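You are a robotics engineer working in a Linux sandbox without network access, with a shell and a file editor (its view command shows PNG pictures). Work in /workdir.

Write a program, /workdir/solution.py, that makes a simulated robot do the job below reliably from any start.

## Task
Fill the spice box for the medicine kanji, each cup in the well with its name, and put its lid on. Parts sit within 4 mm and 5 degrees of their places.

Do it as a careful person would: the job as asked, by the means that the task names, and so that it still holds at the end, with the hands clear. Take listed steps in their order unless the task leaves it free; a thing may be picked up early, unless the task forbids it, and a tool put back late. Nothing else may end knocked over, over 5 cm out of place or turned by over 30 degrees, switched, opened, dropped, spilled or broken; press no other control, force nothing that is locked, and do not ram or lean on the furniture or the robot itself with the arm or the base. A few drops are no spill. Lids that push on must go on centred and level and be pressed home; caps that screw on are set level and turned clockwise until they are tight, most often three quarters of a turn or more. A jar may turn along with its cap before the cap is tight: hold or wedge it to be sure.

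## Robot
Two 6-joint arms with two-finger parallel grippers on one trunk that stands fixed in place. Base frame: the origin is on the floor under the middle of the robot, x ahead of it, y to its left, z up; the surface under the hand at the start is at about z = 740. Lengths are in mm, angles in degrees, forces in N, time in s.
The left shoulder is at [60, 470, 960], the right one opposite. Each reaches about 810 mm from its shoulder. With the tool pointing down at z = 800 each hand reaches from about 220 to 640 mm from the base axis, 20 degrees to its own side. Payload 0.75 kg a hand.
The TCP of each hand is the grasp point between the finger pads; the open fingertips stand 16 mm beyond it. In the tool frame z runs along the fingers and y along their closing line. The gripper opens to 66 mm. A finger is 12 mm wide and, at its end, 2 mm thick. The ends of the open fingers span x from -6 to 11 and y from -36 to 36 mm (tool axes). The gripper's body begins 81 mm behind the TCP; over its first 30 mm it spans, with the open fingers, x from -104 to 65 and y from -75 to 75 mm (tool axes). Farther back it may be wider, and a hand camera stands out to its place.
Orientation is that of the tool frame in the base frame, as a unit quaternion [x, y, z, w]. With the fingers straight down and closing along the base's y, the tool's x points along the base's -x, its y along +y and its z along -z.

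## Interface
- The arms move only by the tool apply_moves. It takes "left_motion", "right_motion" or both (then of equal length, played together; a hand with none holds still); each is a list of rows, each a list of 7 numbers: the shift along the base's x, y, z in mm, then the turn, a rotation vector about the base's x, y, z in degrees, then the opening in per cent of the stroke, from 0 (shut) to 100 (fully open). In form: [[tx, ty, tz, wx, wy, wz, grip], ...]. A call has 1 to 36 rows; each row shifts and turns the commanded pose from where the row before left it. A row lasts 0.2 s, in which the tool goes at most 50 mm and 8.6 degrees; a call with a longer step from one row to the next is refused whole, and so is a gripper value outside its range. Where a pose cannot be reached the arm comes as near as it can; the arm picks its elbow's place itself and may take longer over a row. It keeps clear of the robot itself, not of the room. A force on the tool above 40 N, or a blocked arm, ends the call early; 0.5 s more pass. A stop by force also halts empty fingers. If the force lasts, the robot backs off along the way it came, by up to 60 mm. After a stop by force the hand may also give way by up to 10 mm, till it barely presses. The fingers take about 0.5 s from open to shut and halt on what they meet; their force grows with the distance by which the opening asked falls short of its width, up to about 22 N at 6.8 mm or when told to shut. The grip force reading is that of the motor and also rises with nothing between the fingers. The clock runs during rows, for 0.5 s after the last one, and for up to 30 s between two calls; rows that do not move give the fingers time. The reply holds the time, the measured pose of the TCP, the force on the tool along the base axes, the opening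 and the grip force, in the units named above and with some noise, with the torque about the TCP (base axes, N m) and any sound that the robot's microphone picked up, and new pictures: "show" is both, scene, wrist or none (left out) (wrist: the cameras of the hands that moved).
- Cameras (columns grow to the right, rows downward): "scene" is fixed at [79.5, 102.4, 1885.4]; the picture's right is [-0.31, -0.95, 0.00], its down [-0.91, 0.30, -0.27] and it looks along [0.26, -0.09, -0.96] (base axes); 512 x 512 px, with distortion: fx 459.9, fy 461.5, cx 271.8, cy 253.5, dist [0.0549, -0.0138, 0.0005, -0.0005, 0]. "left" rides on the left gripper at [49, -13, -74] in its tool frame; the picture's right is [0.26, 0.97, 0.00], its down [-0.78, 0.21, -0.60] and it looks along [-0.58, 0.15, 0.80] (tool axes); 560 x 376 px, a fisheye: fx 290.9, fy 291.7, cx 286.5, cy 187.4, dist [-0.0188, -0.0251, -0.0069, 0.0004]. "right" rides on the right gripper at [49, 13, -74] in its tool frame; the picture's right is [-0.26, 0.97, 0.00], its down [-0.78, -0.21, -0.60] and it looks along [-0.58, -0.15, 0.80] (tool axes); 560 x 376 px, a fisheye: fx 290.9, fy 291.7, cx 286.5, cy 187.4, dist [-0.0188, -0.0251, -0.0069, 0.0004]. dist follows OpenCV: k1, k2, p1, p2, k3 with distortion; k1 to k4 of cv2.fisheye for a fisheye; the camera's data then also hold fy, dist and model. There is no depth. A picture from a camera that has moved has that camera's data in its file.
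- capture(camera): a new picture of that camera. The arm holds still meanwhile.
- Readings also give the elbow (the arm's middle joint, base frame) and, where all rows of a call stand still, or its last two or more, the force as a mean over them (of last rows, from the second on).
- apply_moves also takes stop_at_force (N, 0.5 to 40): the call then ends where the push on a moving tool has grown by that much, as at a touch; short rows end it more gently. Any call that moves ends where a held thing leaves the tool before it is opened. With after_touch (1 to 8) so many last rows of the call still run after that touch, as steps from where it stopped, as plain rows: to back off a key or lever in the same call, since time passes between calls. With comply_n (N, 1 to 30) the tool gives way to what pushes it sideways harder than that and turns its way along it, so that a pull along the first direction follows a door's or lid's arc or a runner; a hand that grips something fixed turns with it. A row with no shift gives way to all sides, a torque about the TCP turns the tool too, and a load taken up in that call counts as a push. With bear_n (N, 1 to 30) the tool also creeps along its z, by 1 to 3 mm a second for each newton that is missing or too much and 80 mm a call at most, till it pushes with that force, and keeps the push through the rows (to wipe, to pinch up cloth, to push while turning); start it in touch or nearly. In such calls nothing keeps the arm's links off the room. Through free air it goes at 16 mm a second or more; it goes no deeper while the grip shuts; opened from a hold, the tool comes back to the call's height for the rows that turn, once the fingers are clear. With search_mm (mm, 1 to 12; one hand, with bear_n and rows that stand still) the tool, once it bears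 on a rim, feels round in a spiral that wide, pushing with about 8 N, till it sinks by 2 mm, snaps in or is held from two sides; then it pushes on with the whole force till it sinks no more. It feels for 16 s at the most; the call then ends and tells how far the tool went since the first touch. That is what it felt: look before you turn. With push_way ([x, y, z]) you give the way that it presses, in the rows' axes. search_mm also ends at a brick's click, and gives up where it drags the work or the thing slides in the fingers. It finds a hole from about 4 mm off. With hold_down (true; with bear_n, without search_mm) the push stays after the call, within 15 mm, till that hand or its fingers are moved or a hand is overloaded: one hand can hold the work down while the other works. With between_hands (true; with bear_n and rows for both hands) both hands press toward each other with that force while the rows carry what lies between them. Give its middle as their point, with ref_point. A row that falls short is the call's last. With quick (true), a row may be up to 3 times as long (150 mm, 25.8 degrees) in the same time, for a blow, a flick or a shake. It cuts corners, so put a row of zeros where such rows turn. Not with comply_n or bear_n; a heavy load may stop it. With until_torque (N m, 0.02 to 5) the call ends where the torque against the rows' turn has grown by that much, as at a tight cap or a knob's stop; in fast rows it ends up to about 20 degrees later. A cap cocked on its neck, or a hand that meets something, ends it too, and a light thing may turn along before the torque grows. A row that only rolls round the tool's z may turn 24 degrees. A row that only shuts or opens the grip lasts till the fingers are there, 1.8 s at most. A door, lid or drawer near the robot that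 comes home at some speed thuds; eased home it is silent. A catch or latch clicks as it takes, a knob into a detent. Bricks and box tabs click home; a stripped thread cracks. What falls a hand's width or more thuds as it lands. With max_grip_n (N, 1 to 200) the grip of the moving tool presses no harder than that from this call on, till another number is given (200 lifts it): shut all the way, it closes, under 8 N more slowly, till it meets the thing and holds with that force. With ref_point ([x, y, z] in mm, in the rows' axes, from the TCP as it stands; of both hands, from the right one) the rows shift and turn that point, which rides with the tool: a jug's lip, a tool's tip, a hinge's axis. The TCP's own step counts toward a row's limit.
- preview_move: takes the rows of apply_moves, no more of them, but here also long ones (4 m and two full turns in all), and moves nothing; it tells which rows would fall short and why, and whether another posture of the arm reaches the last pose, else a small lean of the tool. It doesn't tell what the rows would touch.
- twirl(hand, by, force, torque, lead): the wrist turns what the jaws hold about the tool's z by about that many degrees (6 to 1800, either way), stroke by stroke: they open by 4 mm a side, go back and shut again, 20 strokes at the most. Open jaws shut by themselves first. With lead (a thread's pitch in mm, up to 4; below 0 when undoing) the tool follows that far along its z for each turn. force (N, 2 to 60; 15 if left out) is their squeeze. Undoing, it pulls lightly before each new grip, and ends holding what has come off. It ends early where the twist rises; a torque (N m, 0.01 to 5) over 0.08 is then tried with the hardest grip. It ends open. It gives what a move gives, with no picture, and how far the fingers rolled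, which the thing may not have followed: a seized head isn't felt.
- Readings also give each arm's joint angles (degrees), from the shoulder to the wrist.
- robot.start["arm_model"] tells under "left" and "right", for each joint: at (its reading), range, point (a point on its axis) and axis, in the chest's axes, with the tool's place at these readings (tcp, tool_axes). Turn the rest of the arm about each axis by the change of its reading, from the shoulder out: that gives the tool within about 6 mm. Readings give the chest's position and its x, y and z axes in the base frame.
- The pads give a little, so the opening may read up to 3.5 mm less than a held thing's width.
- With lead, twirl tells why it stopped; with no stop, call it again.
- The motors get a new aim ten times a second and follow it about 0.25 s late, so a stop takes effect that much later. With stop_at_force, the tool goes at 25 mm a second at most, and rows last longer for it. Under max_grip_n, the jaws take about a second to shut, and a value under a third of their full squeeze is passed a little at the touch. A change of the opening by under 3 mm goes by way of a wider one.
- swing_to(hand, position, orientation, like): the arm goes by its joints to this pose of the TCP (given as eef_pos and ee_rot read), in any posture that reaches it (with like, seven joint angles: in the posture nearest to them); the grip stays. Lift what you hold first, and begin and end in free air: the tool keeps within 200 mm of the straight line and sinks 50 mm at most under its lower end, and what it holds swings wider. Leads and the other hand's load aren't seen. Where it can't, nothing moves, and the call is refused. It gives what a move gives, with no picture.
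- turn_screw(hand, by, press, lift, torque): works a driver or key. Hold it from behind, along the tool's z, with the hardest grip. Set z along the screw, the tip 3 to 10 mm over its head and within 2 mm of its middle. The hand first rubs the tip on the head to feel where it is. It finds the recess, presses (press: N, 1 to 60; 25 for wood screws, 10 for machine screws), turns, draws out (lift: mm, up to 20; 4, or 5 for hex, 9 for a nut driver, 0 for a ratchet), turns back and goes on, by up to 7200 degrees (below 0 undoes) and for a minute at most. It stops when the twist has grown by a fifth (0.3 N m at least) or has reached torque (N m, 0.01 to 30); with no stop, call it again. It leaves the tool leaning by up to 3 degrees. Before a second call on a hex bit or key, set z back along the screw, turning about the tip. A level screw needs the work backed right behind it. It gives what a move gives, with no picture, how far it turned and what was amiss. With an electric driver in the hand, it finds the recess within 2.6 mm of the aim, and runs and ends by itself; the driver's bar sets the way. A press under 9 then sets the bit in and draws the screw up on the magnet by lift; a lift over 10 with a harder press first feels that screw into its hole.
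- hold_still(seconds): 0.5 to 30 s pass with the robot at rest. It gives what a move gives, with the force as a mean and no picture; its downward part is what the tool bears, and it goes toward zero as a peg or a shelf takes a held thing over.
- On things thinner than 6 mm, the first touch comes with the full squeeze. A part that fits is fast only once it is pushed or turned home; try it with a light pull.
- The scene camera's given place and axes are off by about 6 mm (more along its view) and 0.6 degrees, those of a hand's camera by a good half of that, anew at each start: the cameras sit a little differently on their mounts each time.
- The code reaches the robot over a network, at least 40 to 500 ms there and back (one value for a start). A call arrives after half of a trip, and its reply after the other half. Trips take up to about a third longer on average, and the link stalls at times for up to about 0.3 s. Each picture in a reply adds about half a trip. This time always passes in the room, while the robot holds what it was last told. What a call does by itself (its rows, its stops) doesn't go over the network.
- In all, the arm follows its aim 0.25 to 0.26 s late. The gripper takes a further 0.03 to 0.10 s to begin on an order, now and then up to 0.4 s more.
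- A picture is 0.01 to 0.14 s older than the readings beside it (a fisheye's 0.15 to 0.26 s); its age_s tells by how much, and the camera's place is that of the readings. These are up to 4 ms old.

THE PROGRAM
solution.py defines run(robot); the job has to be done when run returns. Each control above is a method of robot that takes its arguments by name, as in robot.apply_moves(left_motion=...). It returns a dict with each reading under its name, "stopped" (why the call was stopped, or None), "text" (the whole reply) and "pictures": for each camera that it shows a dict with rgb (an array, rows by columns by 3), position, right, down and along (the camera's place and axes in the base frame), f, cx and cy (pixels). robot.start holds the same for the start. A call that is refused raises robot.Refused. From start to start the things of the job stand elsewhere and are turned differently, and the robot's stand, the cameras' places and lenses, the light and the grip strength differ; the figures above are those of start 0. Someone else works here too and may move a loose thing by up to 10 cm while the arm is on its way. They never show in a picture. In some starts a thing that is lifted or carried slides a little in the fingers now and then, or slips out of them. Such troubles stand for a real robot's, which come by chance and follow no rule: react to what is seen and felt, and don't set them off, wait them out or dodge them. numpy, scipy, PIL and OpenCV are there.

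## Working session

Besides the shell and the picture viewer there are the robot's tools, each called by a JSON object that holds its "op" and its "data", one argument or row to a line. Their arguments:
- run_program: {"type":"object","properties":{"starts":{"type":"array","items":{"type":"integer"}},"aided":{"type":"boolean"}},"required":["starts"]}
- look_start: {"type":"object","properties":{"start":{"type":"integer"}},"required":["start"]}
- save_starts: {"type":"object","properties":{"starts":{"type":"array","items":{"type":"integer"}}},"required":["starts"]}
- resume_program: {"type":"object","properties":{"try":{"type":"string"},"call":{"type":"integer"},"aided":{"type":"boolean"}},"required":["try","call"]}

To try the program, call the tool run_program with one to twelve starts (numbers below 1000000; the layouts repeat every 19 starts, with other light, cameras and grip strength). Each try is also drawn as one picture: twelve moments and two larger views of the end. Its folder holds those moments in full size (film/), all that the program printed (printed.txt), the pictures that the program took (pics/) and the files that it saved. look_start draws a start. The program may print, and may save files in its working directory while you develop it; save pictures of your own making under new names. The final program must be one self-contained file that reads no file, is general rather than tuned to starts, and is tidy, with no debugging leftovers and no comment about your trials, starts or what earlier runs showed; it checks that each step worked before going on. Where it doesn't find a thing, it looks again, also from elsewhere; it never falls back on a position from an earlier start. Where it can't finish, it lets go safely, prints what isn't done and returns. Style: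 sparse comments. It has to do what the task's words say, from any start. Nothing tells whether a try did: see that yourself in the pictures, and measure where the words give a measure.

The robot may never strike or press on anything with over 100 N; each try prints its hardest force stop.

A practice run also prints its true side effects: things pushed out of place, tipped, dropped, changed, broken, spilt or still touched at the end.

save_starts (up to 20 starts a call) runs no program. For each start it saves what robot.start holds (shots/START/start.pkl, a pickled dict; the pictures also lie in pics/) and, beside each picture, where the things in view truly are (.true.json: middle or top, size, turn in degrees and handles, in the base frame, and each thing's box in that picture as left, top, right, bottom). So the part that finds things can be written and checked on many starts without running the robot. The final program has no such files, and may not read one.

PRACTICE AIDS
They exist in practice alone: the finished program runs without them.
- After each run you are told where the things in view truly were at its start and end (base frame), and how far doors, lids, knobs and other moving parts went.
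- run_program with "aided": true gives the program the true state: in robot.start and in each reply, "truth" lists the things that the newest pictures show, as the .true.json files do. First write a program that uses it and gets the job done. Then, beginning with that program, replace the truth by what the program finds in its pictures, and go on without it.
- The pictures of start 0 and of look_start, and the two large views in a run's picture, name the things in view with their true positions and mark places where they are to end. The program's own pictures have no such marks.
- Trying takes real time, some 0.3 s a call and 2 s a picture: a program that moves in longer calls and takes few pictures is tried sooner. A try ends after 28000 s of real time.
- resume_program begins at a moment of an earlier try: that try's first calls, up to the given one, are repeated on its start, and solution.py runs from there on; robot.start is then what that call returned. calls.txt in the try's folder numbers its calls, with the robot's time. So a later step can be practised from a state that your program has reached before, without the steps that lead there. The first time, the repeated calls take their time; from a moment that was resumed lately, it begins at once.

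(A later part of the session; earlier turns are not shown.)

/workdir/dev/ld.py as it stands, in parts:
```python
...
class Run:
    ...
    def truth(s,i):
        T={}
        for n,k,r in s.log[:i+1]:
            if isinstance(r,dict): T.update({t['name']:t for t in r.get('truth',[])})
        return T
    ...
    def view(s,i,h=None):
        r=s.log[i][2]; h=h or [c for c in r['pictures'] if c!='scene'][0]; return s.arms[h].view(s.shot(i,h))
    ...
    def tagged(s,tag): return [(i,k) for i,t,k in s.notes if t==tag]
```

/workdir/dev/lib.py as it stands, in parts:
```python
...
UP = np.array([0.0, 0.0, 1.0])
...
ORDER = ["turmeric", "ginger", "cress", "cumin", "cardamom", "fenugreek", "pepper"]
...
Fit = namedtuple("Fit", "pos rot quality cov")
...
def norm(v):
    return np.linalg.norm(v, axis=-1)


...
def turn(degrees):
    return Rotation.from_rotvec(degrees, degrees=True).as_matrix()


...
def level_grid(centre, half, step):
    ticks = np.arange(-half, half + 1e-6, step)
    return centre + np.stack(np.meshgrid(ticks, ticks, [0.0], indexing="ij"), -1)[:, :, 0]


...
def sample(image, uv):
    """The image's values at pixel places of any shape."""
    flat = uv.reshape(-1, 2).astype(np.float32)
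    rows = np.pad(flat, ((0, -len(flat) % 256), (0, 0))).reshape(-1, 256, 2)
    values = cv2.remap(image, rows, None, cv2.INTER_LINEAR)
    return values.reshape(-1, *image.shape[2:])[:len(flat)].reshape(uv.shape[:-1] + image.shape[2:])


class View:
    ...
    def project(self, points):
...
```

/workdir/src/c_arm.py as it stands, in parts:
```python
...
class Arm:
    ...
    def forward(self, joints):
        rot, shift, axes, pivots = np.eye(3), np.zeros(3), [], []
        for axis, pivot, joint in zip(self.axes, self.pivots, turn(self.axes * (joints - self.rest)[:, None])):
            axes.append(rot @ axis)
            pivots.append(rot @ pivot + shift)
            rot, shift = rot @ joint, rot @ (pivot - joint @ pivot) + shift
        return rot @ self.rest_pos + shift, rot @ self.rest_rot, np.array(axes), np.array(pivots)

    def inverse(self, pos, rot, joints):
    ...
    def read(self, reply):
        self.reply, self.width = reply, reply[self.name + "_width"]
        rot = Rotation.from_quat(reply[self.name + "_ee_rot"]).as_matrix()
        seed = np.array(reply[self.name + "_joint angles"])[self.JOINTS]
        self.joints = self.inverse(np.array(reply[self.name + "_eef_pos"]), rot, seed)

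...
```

```bash
cd /workdir; grep -v '^cal' runs/012_start1/out.txt | cut -c1-250 | head -14; echo; grep -v '^cal' runs/012_start6/out.txt | cut -c1-250 | tail -32 | head -22; for s in 0 2 4 5 10 11; do echo == $s; grep -E '^the|searched|wiggled' runs/012_start$s/out.txt | cut -c1-200; done; du -sh runs/012_start0 runs/012_start0/*
```

```text
box [427.4 -84.1 780. ] 19.230342529998325 [-2.3 -0.3] [ 15.  -19.1 -24.  -28.9 -27.3 -23.1]
turmeric
cups {'turmeric': ([408.0, 115.0], 0.86), 'ginger': ([322.0, 114.0], 0.69), 'cress': ([492.0, 200.0], 0.9), 'cumin': ([376.0, 290.0], 0.84), 'cardamom': ([631.0, 338.0], 0.85), 'fenugreek': ([588.0, 220.0], 0.55), 'pepper': ([510.0, 382.0], 0.81), 'c
  plan left 24
  cup q 0.89 [26.3 12.7 -1. ] 787.0 [-0.3  0.2 -0. ] (np.float64(0.4), np.float64(0.4))
  cup q 0.18 [-6.4  1.9 -1.2] 785.8 [ 0.1 -0.  -0. ] (np.float64(40.0), np.float64(1.5))
the turmeric cup is not where it was
turmeric
cups {'turmeric': ([727.0, 210.0], 0.4), 'ginger': ([322.0, 114.0], 0.71), 'cress': ([493.0, 200.0], 0.88), 'cumin': ([376.0, 290.0], 0.85), 'cardamom': ([631.0, 336.0], 0.83), 'fenugreek': ([477.0, 143.0], 0.9), 'pepper': ([510.0, 382.0], 0.83), 'ch
  relay [298.  15. 740.]
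Traceback (most recent call last):
  File "solution.py", line 1008, in run
    try: _run(_REC)
         ~~~~^^^^^^

  cup q 0.89 [-0.   0.1 -0.4] 784.8 [-0.  -0.2 -0. ] (np.float64(2.7), np.float64(2.7))
  grasp [0.9 0.2 0.2]
  width 47.4 [ 1.   0.1 -0. ]
  held q 0.81 [-2.  -0.5 -5.7] [-0.6 -0.5  0.9] [-0.4 -1.   0.1] 47.4
  box q 0.80 [ 0.4  0.5 -0.5] [-0.  -0.1 -0.3] [0.2 0.5 0.8]
  held q 0.72 [-2.  -0.5 -5.3] [ 0.1 -0.   0.3] [ 0.1  0.1 -0. ] 47.4
  box q 0.78 [-0.5 -0.7 -1.2] [0.  0.1 0. ] [0.2 0.3 0.5]
  entry [ 1.3 -0.7  3.2] [-0.1 -0.1 -0. ]
  depth [-0.5 -0.2 -8.2] [1.9, -0.9, 1.2]
  bottom 19.9 [ -0.6  -0.4 -21.4] [0.2, 0.8, 1.8]
  box q 0.73 [0.1 0.7 1.3] [-0.3  0.2 -0.1] [0.2 0.2 0.4]
  seated q 0.94 [-2.   0.7  0.8] [-0.2 -0.5 -0. ]
cress
  relay [271. -81. 740.]
  plan left 12
  cup q 0.99 [-0.2  1.7 -1.2] 786.8 [-0.1 -0.1 -0. ] (np.float64(0.7), np.float64(0.7))
  cup q 0.92 [-0.5  0.3  0.2] 787.0 [-0.1 -0.5  0. ] (np.float64(0.6), np.float64(0.6))
  grasp [-0.2  0.5 -0.3]
  width 48.0 [-0.4  0.1 -0.5]
the left arm stopped in row 12 (left hand): the held thing left the tool; the commanded pose is now the measured one
cress
cups {'cumin': ([307.0, 368.0], 0.76), 'cardamom': ([615.0, 338.0], 0.9), 'fenugreek': ([454.0, 352.0], 0.91), 'pepper': ([382.0, 531.0], 0.87), 'chilli': ([389.0, 280.0], 0.95), 'mustard': ([304.0, 284.0], 0.75)}
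== 0
the hand did not get round the turmeric cup
  held searched
the hand did not get round the cress cup
  held searched
the fenugreek cup is not where it was
== 2
  wiggled [ 5.  -0.1 -1.8] [7.0, -10.1, -1.1]
  held searched
  held searched
  held searched
  wiggled [-0.2 -1.  -5.3] [4.6, -7.1, -0.8]
  wiggled [  0.1  -0.4 -11.7] [9.7, -10.9, -2.9]
  wiggled [-0.4 -0.4 -5.1] [-7.9, -7.5, 0.6]
== 4
the ginger cup is not where it was
  wiggled [ 1.2 -0.9 -2.7] [7.6, -9.2, -0.9]
  held searched
the left arm stopped in row 9 (left hand): the held thing left the tool; the commanded pose is now the measured one
== 5
  wiggled [ 1.1 -0.1 -8.3] [8.7, -11.2, -1.9]
== 10
  wiggled [-0.8 -0.1 -7.6] [-1.1, 1.1, -2.1]
  held searched
  wiggled [ 0.9 -0.3 -0.4] [-8.5, -8.4, 0.4]
the fenugreek cup is not where it was
the fenugreek cup is not where it was
  wiggled [-0.6  0.1 -6.5] [7.7, -9.2, -1.8]
== 11
  wiggled [ 0.7 -1.  -5.9] [8.9, -9.4, -2.7]
the hand did not get round the ginger cup
the hand did not get round the cress cup
the cumin cup is not where it was
  held searched
  wiggled [ 0.7 -1.4 -6.6] [6.7, -10.0, -1.8]
85M	runs/012_start0
```

```bash
cd /workdir; cat > dev/stat.py <<'E'
import sys,re,glob,numpy as np
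np.set_printoptions(precision=1,suppress=True,linewidth=200)
L=[l for p in sys.argv[1:] for f in glob.glob(f'runs/{p}*/out.txt') for l in open(f)]
for key in ('cup q','grasp','width','held q','box q','entry','depth','wiggled','bottom','seated q','set down','lid found q','lid q','down','pressed'):
    rows={}
    for l in L:
        if l.strip().startswith(key+' '):
            v=[float(x) for x in re.findall(r'-?\d+\.?\d*',l.replace('float64',''))]; rows.setdefault(len(v),[]).append(v)
    for n,r in rows.items():
        r=np.array(r); r[:,0]*=100 if key.endswith(' q') else 1
        print(key,len(r)); print('   mean',r.mean(0),' sd',r.std(0)); print('   min',r.min(0),' max',r.max(0))
E
mv dev/stat.py dev/stats.py; python3 dev/stats.py 012
```

```text
cup q 159
   mean [ 89.3  -0.1   0.3  -0.5 786.2  -0.1  -0.2   0.    3.6   3.3]  sd [10.5  2.3  1.3  1.4  2.3  0.2  0.2  0.   6.2  5.5]
   min [ 12.   -6.4  -2.4  -6.3 781.2  -0.5  -0.6   0.    0.1   0.1]  max [100.   26.3  12.7   2.1 790.3   0.3   0.2   0.   40.   40. ]
grasp 80
   mean [-0.2 -0.1  0.1]  sd [0.9 0.9 1. ]
   min [-3.1 -2.9 -5. ]  max [2.7 3.8 3.8]
width 76
   mean [46.  -0.4 -0.2 -0.3]  sd [5.5 0.7 0.7 0.6]
   min [27.  -3.  -2.2 -1.6]  max [48.3  1.   1.5  1.7]
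held q 115
   mean [76.9 -2.3 -0.1 -6.4 -0.3 -0.   0.1 -0.  -0.5  0.  47.6]  sd [4.2 1.7 0.4 1.6 0.8 0.4 1.  0.3 0.9 0.1 0.2]
   min [67.  -6.7 -1.5 -8.6 -4.4 -1.5 -1.2 -1.4 -5.8 -0.7 47. ]  max [87.   2.3  1.   3.5  3.7  1.3  9.6  1.4  4.5  0.2 48.3]
box q 141
   mean [76.5 -0.  -0.  -0.1  0.1 -0.  -0.   0.2  0.3  0.4]  sd [6.2 0.6 0.9 1.1 0.3 0.2 0.3 0.1 0.2 0.1]
   min [63.  -1.6 -3.6 -3.1 -0.6 -0.5 -0.9  0.1  0.1  0.2]  max [91.   1.9  2.1  3.7  0.9  0.6  0.7  0.4  0.8  0.8]
entry 47
   mean [-0.4 -0.   0.1  0.   0.   0. ]  sd [0.8 0.7 2.2 0.2 0.2 0.2]
   min [-1.8 -1.8 -5.2 -0.3 -0.4 -0.5]  max [1.3 2.2 4.8 0.5 0.4 0.4]
entry 6
   mean [0.4 0.  4.8]  sd [0.3 0.8 1.6]
   min [ 0.2 -0.9  2. ]  max [1.1 1.2 7.2]
depth 47
   mean [ 0.2 -0.  -7.  -0.   0.5  1.6]  sd [0.9 0.7 2.6 2.7 3.  0.8]
   min [ -1.2  -1.1 -11.2 -10.1  -8.9  -0.3]  max [ 2.8  1.8 -0.3  8.   9.3  4.2]
wiggled 11
   mean [ 0.7 -0.5 -5.6  3.9 -8.4 -1.4]  sd [1.5 0.5 3.  6.4 3.2 1.1]
   min [ -0.8  -1.4 -11.7  -8.5 -11.2  -2.9]  max [ 5.   0.1 -0.4  9.7  1.1  0.6]
bottom 44
   mean [ 18.7  -0.2  -0.1 -18.1   0.2  -0.2   1.3]  sd [1.8 0.5 0.6 2.3 3.  3.8 1.2]
   min [ 16.8  -1.2  -1.6 -28.2  -9.5 -12.5  -3.3]  max [ 28.4   0.9   1.3 -13.9   9.7  10.3   3.1]
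seated q 44
   mean [90.7 -0.6  0.3 -0.3 -0.  -0.2  0. ]  sd [5.2 0.6 0.8 0.6 0.3 0.2 0. ]
   min [79.  -2.  -1.3 -2.3 -0.6 -0.6  0. ]  max [99.   0.3  1.9  1.   0.5  0.1  0. ]
set down 24
   mean [ 1.7 -0.5 -0.6]  sd [1.  0.7 1.2]
   min [-0.5 -2.  -2. ]  max [3.4 0.7 4.7]
lid found q 6
   mean [  84.3  452.8 -381.   737.6]  sd [ 4.1 31.4 55.5  1.7]
   min [  78.   421.  -497.3  735.7]  max [  88.   510.6 -325.3  740. ]
lid q 18
   mean [ 85.9   0.4   0.5  -2.7 746.8  -0.1   0.1   0. ]  sd [ 2.8  0.5  0.5  1.2 14.5  0.3  0.4  0. ]
   min [ 81.   -0.7  -0.5  -4.5 735.5  -0.8  -0.7  -0. ]  max [ 91.    1.5   1.5  -0.7 767.5   0.2   1.   -0. ]
down 6
   mean [ 0.2  0.4 -7.9 -1.6 -2.4  4.3]  sd [0.5 0.5 0.8 2.4 2.6 5.3]
   min [-0.4 -0.4 -9.2 -6.  -6.7 -0.3]  max [ 0.9  1.  -6.7  1.3  1.3 13.9]
pressed 6
   mean [ 0.8  1.1 -8.2 -0.8 -1.4  9. ]  sd [0.4 0.4 0.6 2.6 1.8 1. ]
   min [ 0.1  0.5 -9.2 -5.5 -4.9  7.9]  max [ 1.2  1.8 -7.4  2.9  0.5 10.5]
```

```bash
cd /workdir; for s in 0 4 10 11; do grep -B4 -E '^the (.* cup is not where|hand did)' runs/012_start$s/out.txt | grep -E 'plan|cup q|grasp|^the' | sed 's/np.float64//g' | cut -c1-200; done; cat > dev/u13.py <<'E'
from ld import *
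import sys
for s in (0,2,10,11):
    R=Run(f'runs/012_start{s}')
    # track the command
    cmd={}
    for h,a in R.arms.items():
        a.read(R.log[0][2]); cmd[h]=list(a.forward(a.joints)[:2])+[a.joints]
    hist=[]
    for i,(n,k,r) in enumerate(R.log):
        if i==0: hist.append(None); continue
        h='left' if 'left_motion' in k else 'right'; a=R.arms[h]
        p,ro,j=cmd[h]
        for row in k[h+'_motion']: p=p+row[:3]; ro=turn(row[3:6])@ro
        a.read(r)
        if r['stopped']: p,ro=a.forward(a.joints)[:2]
        j=a.inverse(p,ro,a.joints); cmd[h]=[p,ro,j]; hist.append((h,j,a.joints.copy(),a.forward(a.joints)[0],np.sum(k[h+'_motion'],0)[:3],'reach' in r['text']))
    E=[(i,k) for i,k in R.tagged('trouble') if 'get round' in k['text']]+[(i,k) for i,k in R.tagged('entry')[:2]]
    for i,k in E:
        print(s,i,k.get('text','entry'))
        for ii in range(i-3,i+1):
            h,j,m,pos,st,short=hist[ii]; print('   ',h,'step',st,'moved',pos-hist[ii-1][3],'dq',(m-hist[ii-1][2])[:5],'lead',(j-m)[:5],'q',m[[1,2,4]].round(),short)
E
python3 dev/u13.py
```

```text
  plan right 15
  cup q 0.97 [-0.5  2.1 -0.8] 787.2 [ 0.1 -0.  -0. ] ((0.5), (0.5))
  cup q 0.96 [-0.1 -0.2  0.1] 787.3 [ 0.3 -0.1  0. ] ((6.5), (6.5))
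  grasp [-1.4 -2.9 -5. ]
the hand did not get round the turmeric cup
  plan left 12
  cup q 0.80 [ 3.6 -0.6 -4.5] 783.5 [ 0.1  0.  -0. ] ((2.4), (2.4))
  cup q 0.84 [ 0.   0.1 -1.2] 782.3 [-0.2 -0.3  0. ] ((5.2), (5.2))
  grasp [ 2.7 -2.7  3.7]
the hand did not get round the cress cup
  plan left 12
  cup q 0.87 [ 0.4 -0.4 -1.5] 786.5 [-0.1 -0.  -0. ] ((7.5), (7.5))
  cup q 0.92 [-0.5  0.4  0.4] 786.9 [-0.2 -0.3  0. ] ((40.0), (40.0))
the fenugreek cup is not where it was
  plan left 4
  cup q 0.80 [-2.4  1.5 -0.1] 787.9 [ 0.  -0.2 -0. ] ((0.4), (0.4))
  cup q 0.12 [-4.1 -2.3  1.2] 789.1 [-0. -0. -0.] ((15.6), (14.2))
the ginger cup is not where it was
  plan left 12
  cup q 0.89 [-0.2  0.6  1. ] 789.0 [-0.2 -0.   0. ] ((5.4), (5.4))
  cup q 0.94 [-0.1  0.1  0.2] 789.2 [-0.1 -0.3  0. ] ((30.7), (30.7))
the fenugreek cup is not where it was
  plan left 12
  cup q 0.90 [-0.8 -0.   1.1] 789.1 [-0.2 -0.1 -0. ] ((6.2), (6.2))
  cup q 0.94 [-0.2  0.5  0.2] 789.3 [-0.2 -0.3 -0. ] ((32.9), (32.9))
the fenugreek cup is not where it was
  plan left 12
  cup q 0.78 [-0.8 -0.2  1.2] 789.2 [ 0.1 -0.1 -0. ] ((1.8), (1.8))
  cup q 0.86 [-0.2  0.4  0.7] 789.9 [-0.2 -0.1 -0. ] ((6.7), (6.7))
  grasp [-3.1  3.8 -2.2]
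the hand did not get round the ginger cup
  plan left 15
  cup q 0.82 [ 3.2 -0.7 -2.8] 785.2 [-0.1  0.  -0. ] ((1.0), (1.0))
  cup q 0.89 [ 0.5 -0.2 -0.7] 784.4 [-0.3 -0.3  0. ] ((4.0), (4.0))
  grasp [ 1.9 -1.6  3.8]
the hand did not get round the cress cup
  plan left 8
  cup q 0.43 [-4.   4.  -2.8] 785.2 [0.1 0.1 0. ] ((0.6), (0.6))
the cumin cup is not where it was
0 25 the hand did not get round the turmeric cup
    right step [ 15.65  43.56 -17.89] moved [ 20.1  44.  -17.8] dq [  0.7   14.22 -23.98   0.     7.64] lead [ 0.91  1.41 -2.76 -1.08  1.72] q [62. 34. 70.] False
    right step [-5.13  1.45  1.78] moved [-6.2  1.3 -6.9] dq [ 0.64 -0.04  1.34 -0.37 -0.9 ] lead [ 0.79 -0.21 -1.09 -0.96  0.78] q [62. 36. 69.] False
    right step [ -3.47  -2.34 -19.56] moved [ -7.   -4.  -24.4] dq [ 0.25 -0.27  5.18  0.25 -4.3 ] lead [ 0.65 -0.03 -2.34 -1.15  1.46] q [62. 41. 64.] False
    right step [ -0.25  -1.43 -17.23] moved [  0.2  -1.4 -10. ] dq [ 0.04  1.06 -0.23 -0.43 -0.33] lead [ 0.62  0.65 -2.33 -0.93  0.97] q [63. 41. 64.] False
0 79 the hand did not get round the cress cup
    left step [ 27.08 -30.02 -17.99] moved [ 27.6 -24.6 -21.1] dq [  0.78   9.91 -14.81   0.4    3.58] lead [ 0.62  1.21 -3.13 -1.36  1.9 ] q [56. 47. 64.] False
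    left step [-0.54 -2.33 -8.64] moved [-2.1 -2.7 -8. ] dq [ 0.51  0.87 -0.23 -0.68 -0.2 ] lead [ 0.49  1.4  -3.35 -1.25  1.7 ] q [57. 47. 64.] False
    left step [ -1.22  -0.74 -16.66] moved [  0.2   0.3 -16.8] dq [-0.02  1.64  0.02 -0.03 -1.4 ] lead [ 0.62  0.55 -1.63 -1.19  0.32] q [59. 47. 62.] False
    left step [-3.03 -1.78 -9.88] moved [-0.3 -4.6 -6.2] dq [ 0.42  0.04  1.32 -0.04 -2.48] lead [ 0.49  0.29 -0.48 -1.14  0.05] q [59. 48. 60.] False
0 38 entry
    right step [  4.64  47.33 -26.15] moved [  9.4  43.1 -17.4] dq [ 2.5   7.17 -6.61  2.9  -1.35] lead [ 0.48  1.07 -0.52 -0.63  0.45] q [ 14. 114.  37.] False
    right step [ -3.03   4.16 -13.32] moved [ -3.    3.1 -14.2] dq [ 0.64  2.06  0.05 -0.58 -1.14] lead [ 0.64  0.84 -0.23 -1.09 -0.21] q [ 16. 114.  36.] False
    right step [-1.47  1.46 -7.15] moved [-1.1  1.8 -7. ] dq [ 0.37  0.53  1.19 -1.41 -2.73] lead [ 0.62  0.98 -0.55 -0.82  0.45] q [ 17. 115.  33.] False
    right step [-1.48 -0.08 -6.14] moved [-0.4  0.3 -5.6] dq [ 0.04  0.85 -0.06 -0.08 -0.4 ] lead [ 0.71  0.96 -0.4  -0.9   0.46] q [ 18. 115.  33.] False
0 68 entry
    right step [-20.76  57.84 -27.33] moved [-19.   52.9 -17.5] dq [ 6.26  5.83 -5.63  0.67  0.19] lead [ 0.63  0.84 -0.88 -1.47  0.08] q [ 23. 100.  47.] False
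    right step [ -2.49   4.04 -12.99] moved [ -1.1   5.  -12.5] dq [ 0.77  1.57  0.28 -0.93 -2.33] lead [ 0.61  0.73 -0.62 -1.3   0.11] q [ 25. 100.  44.] False
    right step [-2.94 -0.77 -8.47] moved [-1.5 -1.3 -7.8] dq [ 0.02  0.66  0.66  0.02 -1.1 ] lead [ 0.74  0.71 -0.43 -1.17 -0.11] q [ 26. 101.  43.] False
    right step [-2.61  0.65 -6.7 ] moved [-1.6  0.4 -6.7] dq [ 0.06  0.58  0.59  0.37 -1.34] lead [ 0.93  0.7  -0.42 -1.43  0.01] q [ 26. 102.  42.] False
2 30 entry
    left step [-32.47 -87.73 -21.73] moved [-29.1 -89.7 -16.7] dq [  7.18  14.33 -24.11   0.12   9.67] lead [ 0.74  0.73 -1.63 -1.75  0.29] q [57. 42. 57.] False
    left step [ -3.11   0.28 -10.03] moved [ -3.    2.8 -16.8] dq [ 0.03  0.13  2.88  0.18 -2.55] lead [ 0.93  0.22 -1.78 -2.01  0.29] q [57. 45. 55.] False
    left step [-1.51 -2.56 -1.29] moved [-2.4 -5.1  0.3] dq [ 0.6   0.06  0.04 -0.66 -0.95] lead [ 0.64  0.01 -1.08 -1.64  0.  ] q [57. 45. 54.] False
    left step [ 3.41  5.35 -7.53] moved [ -1.7   3.5 -11. ] dq [-0.17  0.03  1.96  0.46 -1.5 ] lead [ 0.21 -0.1  -1.48 -1.78  0.19] q [57. 47. 52.] False
2 37 entry
    left step [ -2.65   3.05 -16.5 ] moved [ 2.2  3.6 -9.5] dq [-0.33 -1.03  4.07  0.02 -3.87] lead [ 0.48 -1.11 -0.73 -1.57 -0.12] q [56. 43. 56.] False
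    left step [ -3.09   2.01 -25.65] moved [ -1.8   1.6 -12.8] dq [ 0.02  0.08  2.3   0.13 -2.29] lead [ 0.55  0.38 -1.53 -1.61  0.47] q [56. 46. 54.] False
    left step [-1.43 -1.31 -8.24] moved [-0.8  0.8 -8.2] dq [ 0.    0.55  0.43  0.06 -0.6 ] lead [ 0.74  0.61 -1.94 -1.76  0.45] q [56. 46. 54.] False
    left step [-1.72 -2.07 -6.05] moved [-1.8 -1.7 -5.3] dq [ 0.26  0.61 -0.21 -0.19 -0.26] lead [ 0.75  0.46 -1.4  -1.79 -0.26] q [57. 46. 53.] False
10 30 entry
    left step [-26.75 -95.76 -27.06] moved [-20.8 -99.9 -24.1] dq [  7.28  18.19 -30.14   0.1   11.54] lead [ 0.49 -0.55  0.85 -1.54 -0.77] q [60. 37. 56.] False
    left step [-3.85 -0.52  4.14] moved [ -4.5   4.2 -17. ] dq [ 0.12 -0.58  4.22 -0.2  -2.94] lead [ 0.71 -2.24  0.67 -1.67 -0.74] q [60. 41. 53.] False
    left step [-2.34 -2.94  0.16] moved [-2.8 -2.4  0.2] dq [ 0.37 -1.1   2.5  -0.27 -2.55] lead [ 0.68 -1.58 -0.75 -1.58  0.42] q [58. 44. 50.] False
    left step [ -0.51  -0.81 -14.24] moved [-2.4  0.4 -1.9] dq [ 0.19 -0.07  0.38 -0.2   0.11] lead [ 0.54  0.3  -2.18 -1.28  0.33] q [58. 44. 51.] False
10 60 entry
    right step [-15.01  85.66 -18.27] moved [ -8.5  87.3 -14. ] dq [  6.87  14.25 -24.52  -0.3   10.17] lead [ 0.5   1.03 -2.22 -1.15  1.06] q [58. 38. 65.] False
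    right step [-2.83 -1.28  2.79] moved [ -4.1  -3.7 -18.1] dq [ 0.01 -0.23  3.78 -0.05 -2.78] lead [ 0.56 -1.65 -0.56 -1.04  0.04] q [57. 42. 62.] False
    right step [-1.87  1.23  0.48] moved [-1.3 -0.2  0.9] dq [ 0.04 -1.26  2.47  0.1  -1.97] lead [ 0.68 -1.64 -0.46 -1.04 -0.24] q [56. 45. 60.] False
    right step [-1.63  1.64 -6.4 ] moved [-2.6  0.7 -6.9] dq [ 0.2  -0.38  2.18  0.03 -2.16] lead [ 0.69 -1.12 -1.62 -1.1   0.6 ] q [56. 47. 58.] False
11 41 the hand did not get round the ginger cup
    left step [ 10.75 -26.39 -43.77] moved [ 13.  -23.5 -45. ] dq [ 1.33  9.72 -4.57 -0.54 -4.38] lead [ 0.94  0.8   0.14 -1.45 -0.61] q [ 21. 112.  36.] False
    left step [-1.98 -0.82 -8.88] moved [-1.7 -1.6 -8.2] dq [ 0.34  1.01  0.41  0.06 -1.59] lead [ 0.88  0.89  0.14 -1.46 -0.49] q [ 22. 112.  34.] False
    left step [ -3.04   0.92 -16.65] moved [ -4.5   2.5 -17.5] dq [ 0.29  1.76  1.58 -0.03 -3.31] lead [ 0.89  1.15 -0.61 -1.62  0.16] q [ 24. 114.  31.] False
    left step [-0.15 -1.63 -9.23] moved [ -3.3   1.9 -11.4] dq [ 0.15  1.56  0.1   0.05 -0.52] lead [ 0.97  1.12 -1.01 -1.87 -0.38] q [ 25. 114.  30.] False
11 78 the hand did not get round the cress cup
    left step [ 34.37 -29.87 -16.99] moved [ 38.4 -27.1 -14.3] dq [  1.04  12.26 -20.67   0.04   6.33] lead [ 0.6   0.61 -1.31 -0.95  0.77] q [59. 40. 65.] False
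    left step [ -4.02   0.22 -13.87] moved [ -4.   -0.2 -15.1] dq [ 0.18  0.27  2.32 -0.03 -2.12] lead [ 0.62  0.49 -1.32 -1.15  0.98] q [60. 43. 63.] False
    left step [ -2.57  -0.88 -14.82] moved [ -5.8  -0.1 -18. ] dq [ 0.33  0.8   1.74 -0.4  -1.47] lead [ 0.55  0.2  -1.21 -1.03  0.16] q [60. 44. 62.] False
    left step [ 1.74 -1.66 -6.91] moved [ 3.7 -3.2 -3.1] dq [ 0.18  0.07  0.76 -0.04 -2.51] lead [ 0.44  0.41 -0.98 -0.91  0.38] q [60. 45. 59.] False
11 30 entry
    left step [-25.61 -95.37 -16.91] moved [ -23.2 -100.4  -12.5] dq [  7.06  15.54 -26.87   1.78  10.12] lead [ 0.29  0.24 -1.05 -0.84  0.52] q [57. 42. 54.] False
    left step [-0.11  1.45  3.51] moved [ -2.6   1.9 -11.7] dq [ 0.01  0.16  1.82  0.34 -1.46] lead [ 0.24 -1.61  0.09 -1.24 -0.35] q [57. 44. 53.] False
    left step [-0.27  1.38 -5.63] moved [ -0.8   3.4 -10. ] dq [-0.02 -0.36  2.67 -0.35 -2.35] lead [ 0.34 -1.74 -0.38 -1.37 -0.18] q [57. 47. 50.] False
    left step [-0.52 -1.95 -1.63] moved [ 1.3 -0.6 -0.8] dq [-0.01 -0.05  0.42 -0.16 -0.96] lead [ 0.53 -1.57 -0.59 -1.39  0.02] q [57. 47. 50.] False
11 67 entry
    right step [-22.66  87.   -15.6 ] moved [-19.9  86.5 -14.6] dq [  7.54  10.85 -17.73  -0.27   6.19] lead [ 0.59  0.92 -2.55 -1.37  1.52] q [55. 44. 64.] False
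    right step [ 0.24 -0.25 -7.3 ] moved [ 0.  -1.  -4.9] dq [-0.04  0.37  0.16 -0.1  -0.23] lead [ 0.59  1.   -2.18 -1.23  0.83] q [55. 44. 64.] False
    right step [ -1.24   0.89 -10.41] moved [ 0.8  1.6 -9. ] dq [ 0.03  0.77  0.3   0.14 -1.37] lead [ 0.68  0.44 -0.85 -1.29  0.12] q [56. 45. 62.] False
    right step [-3.09 -0.56 -7.38] moved [ -4.4  -0.9 -12.1] dq [ 0.19  0.03  2.22  0.08 -1.78] lead [ 0.67  0.08 -0.99 -1.46  0.23] q [56. 47. 60.] False
```

```bash
cd /workdir; cat > dev/u14.py <<'E'
from ld import *
import glob
rows=[];tiles={}
for d in sorted(glob.glob('runs/012_*')):
    R=Run(d); s=d.split('start')[1]
    for i,k in R.tagged('cup'):
        f=Fit(*k['fit'])
        if f.quality<0.7: continue
        v=R.view(i,k['arm']); dist=norm(v.pos-f.pos)
        T=R.truth(i); name=min((n for n in T if n.endswith(' cup')),key=lambda n:norm((np.array(T[n]['centre'])-f.pos)[:2]))[:-4]
        g=level_grid(f.pos-8*UP,16,0.5); P=sample(v.rgb,v.project(g))
        m=(norm(g-(f.pos-8*UP))<12)
        med=np.median(P[m],0); L=np.log(P[...,1]+10); hp=cv2.GaussianBlur(L,(0,0),1)-cv2.GaussianBlur(L,(0,0),4)
        rows.append((name,dist>130,s,k['arm'],*med,np.median(abs(hp[m]))*100))
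        if dist>130: tiles.setdefault(name,[]).append(cv2.resize(sample(v.rgb,v.project(level_grid(f.pos-4*UP,28,0.5))),(110,110))[...,::-1].astype(np.uint8))
for name in ORDER:
    for far in (True,False):
        r=np.array([x[4:] for x in rows if x[0]==name and x[1]==far]); l=np.log(r[:,:3])
        f=np.c_[l[:,0]-l[:,1],l[:,2]-l[:,1],l[:,1],r[:,3]]
        print(name,far,len(r),np.median(r[:,:3],0),'mean',f.mean(0),'sd',f.std(0),'tex',r[:,3].min().round(1),r[:,3].max().round(1))
n=15
cv2.imwrite('v/a.png',np.vstack([np.hstack((tiles[k]+[tiles[k][0]*0]*n)[:n]) for k in ORDER]))
E
python3 dev/u14.py
```

```text
turmeric True 9 [237.81 183.49  78.31] mean [ 0.26 -0.88  5.21  1.32] sd [0.05 0.06 0.1  0.15] tex 1.1 1.6
turmeric False 8 [225.29 160.99  60.46] mean [ 0.31 -0.98  5.03  1.49] sd [0.02 0.04 0.14 0.07] tex 1.4 1.6
ginger True 16 [248.   236.72 207.6 ] mean [ 0.03 -0.11  5.45  0.45] sd [0.04 0.06 0.09 0.28] tex 0.0 0.9
ginger False 15 [235.29 215.1  166.95] mean [ 0.07 -0.16  5.32  0.88] sd [0.05 0.05 0.17 0.27] tex 0.3 1.2
cress True 15 [157.1   89.18  77.34] mean [ 0.58 -0.15  4.51  2.26] sd [0.04 0.04 0.16 0.34] tex 1.7 2.9
cress False 15 [139.25  74.06  66.5 ] mean [ 0.59 -0.15  4.33  2.7 ] sd [0.04 0.04 0.16 0.33] tex 2.0 3.2
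cumin True 11 [159.18 133.44  92.84] mean [ 0.21 -0.33  4.85  3.15] sd [0.04 0.04 0.13 0.39] tex 2.4 3.7
cumin False 11 [138.34 113.62  80.41] mean [ 0.22 -0.33  4.72  3.67] sd [0.03 0.04 0.11 0.34] tex 2.9 4.1
cardamom True 8 [146.76 167.98  97.62] mean [-0.12 -0.51  5.06  8.85] sd [0.02 0.04 0.15 1.14] tex 7.1 10.2
cardamom False 8 [121.23 139.58  84.78] mean [-0.13 -0.53  4.9  10.03] sd [0.03 0.04 0.19 0.95] tex 8.9 11.5
fenugreek True 10 [178.4  126.76  67.47] mean [ 0.34 -0.66  4.9   3.26] sd [0.03 0.04 0.13 0.49] tex 2.7 4.1
fenugreek False 10 [134.21  91.78  48.15] mean [ 0.37 -0.67  4.66  4.05] sd [0.05 0.05 0.28 0.49] tex 3.3 4.9
pepper True 10 [74.23 65.67 61.81] mean [ 0.1  -0.02  4.2   9.34] sd [0.03 0.03 0.18 1.29] tex 7.5 11.6
pepper False 10 [59.35 53.72 52.4 ] mean [ 0.1  -0.02  4.01 10.52] sd [0.03 0.03 0.15 1.01] tex 8.9 11.7
```

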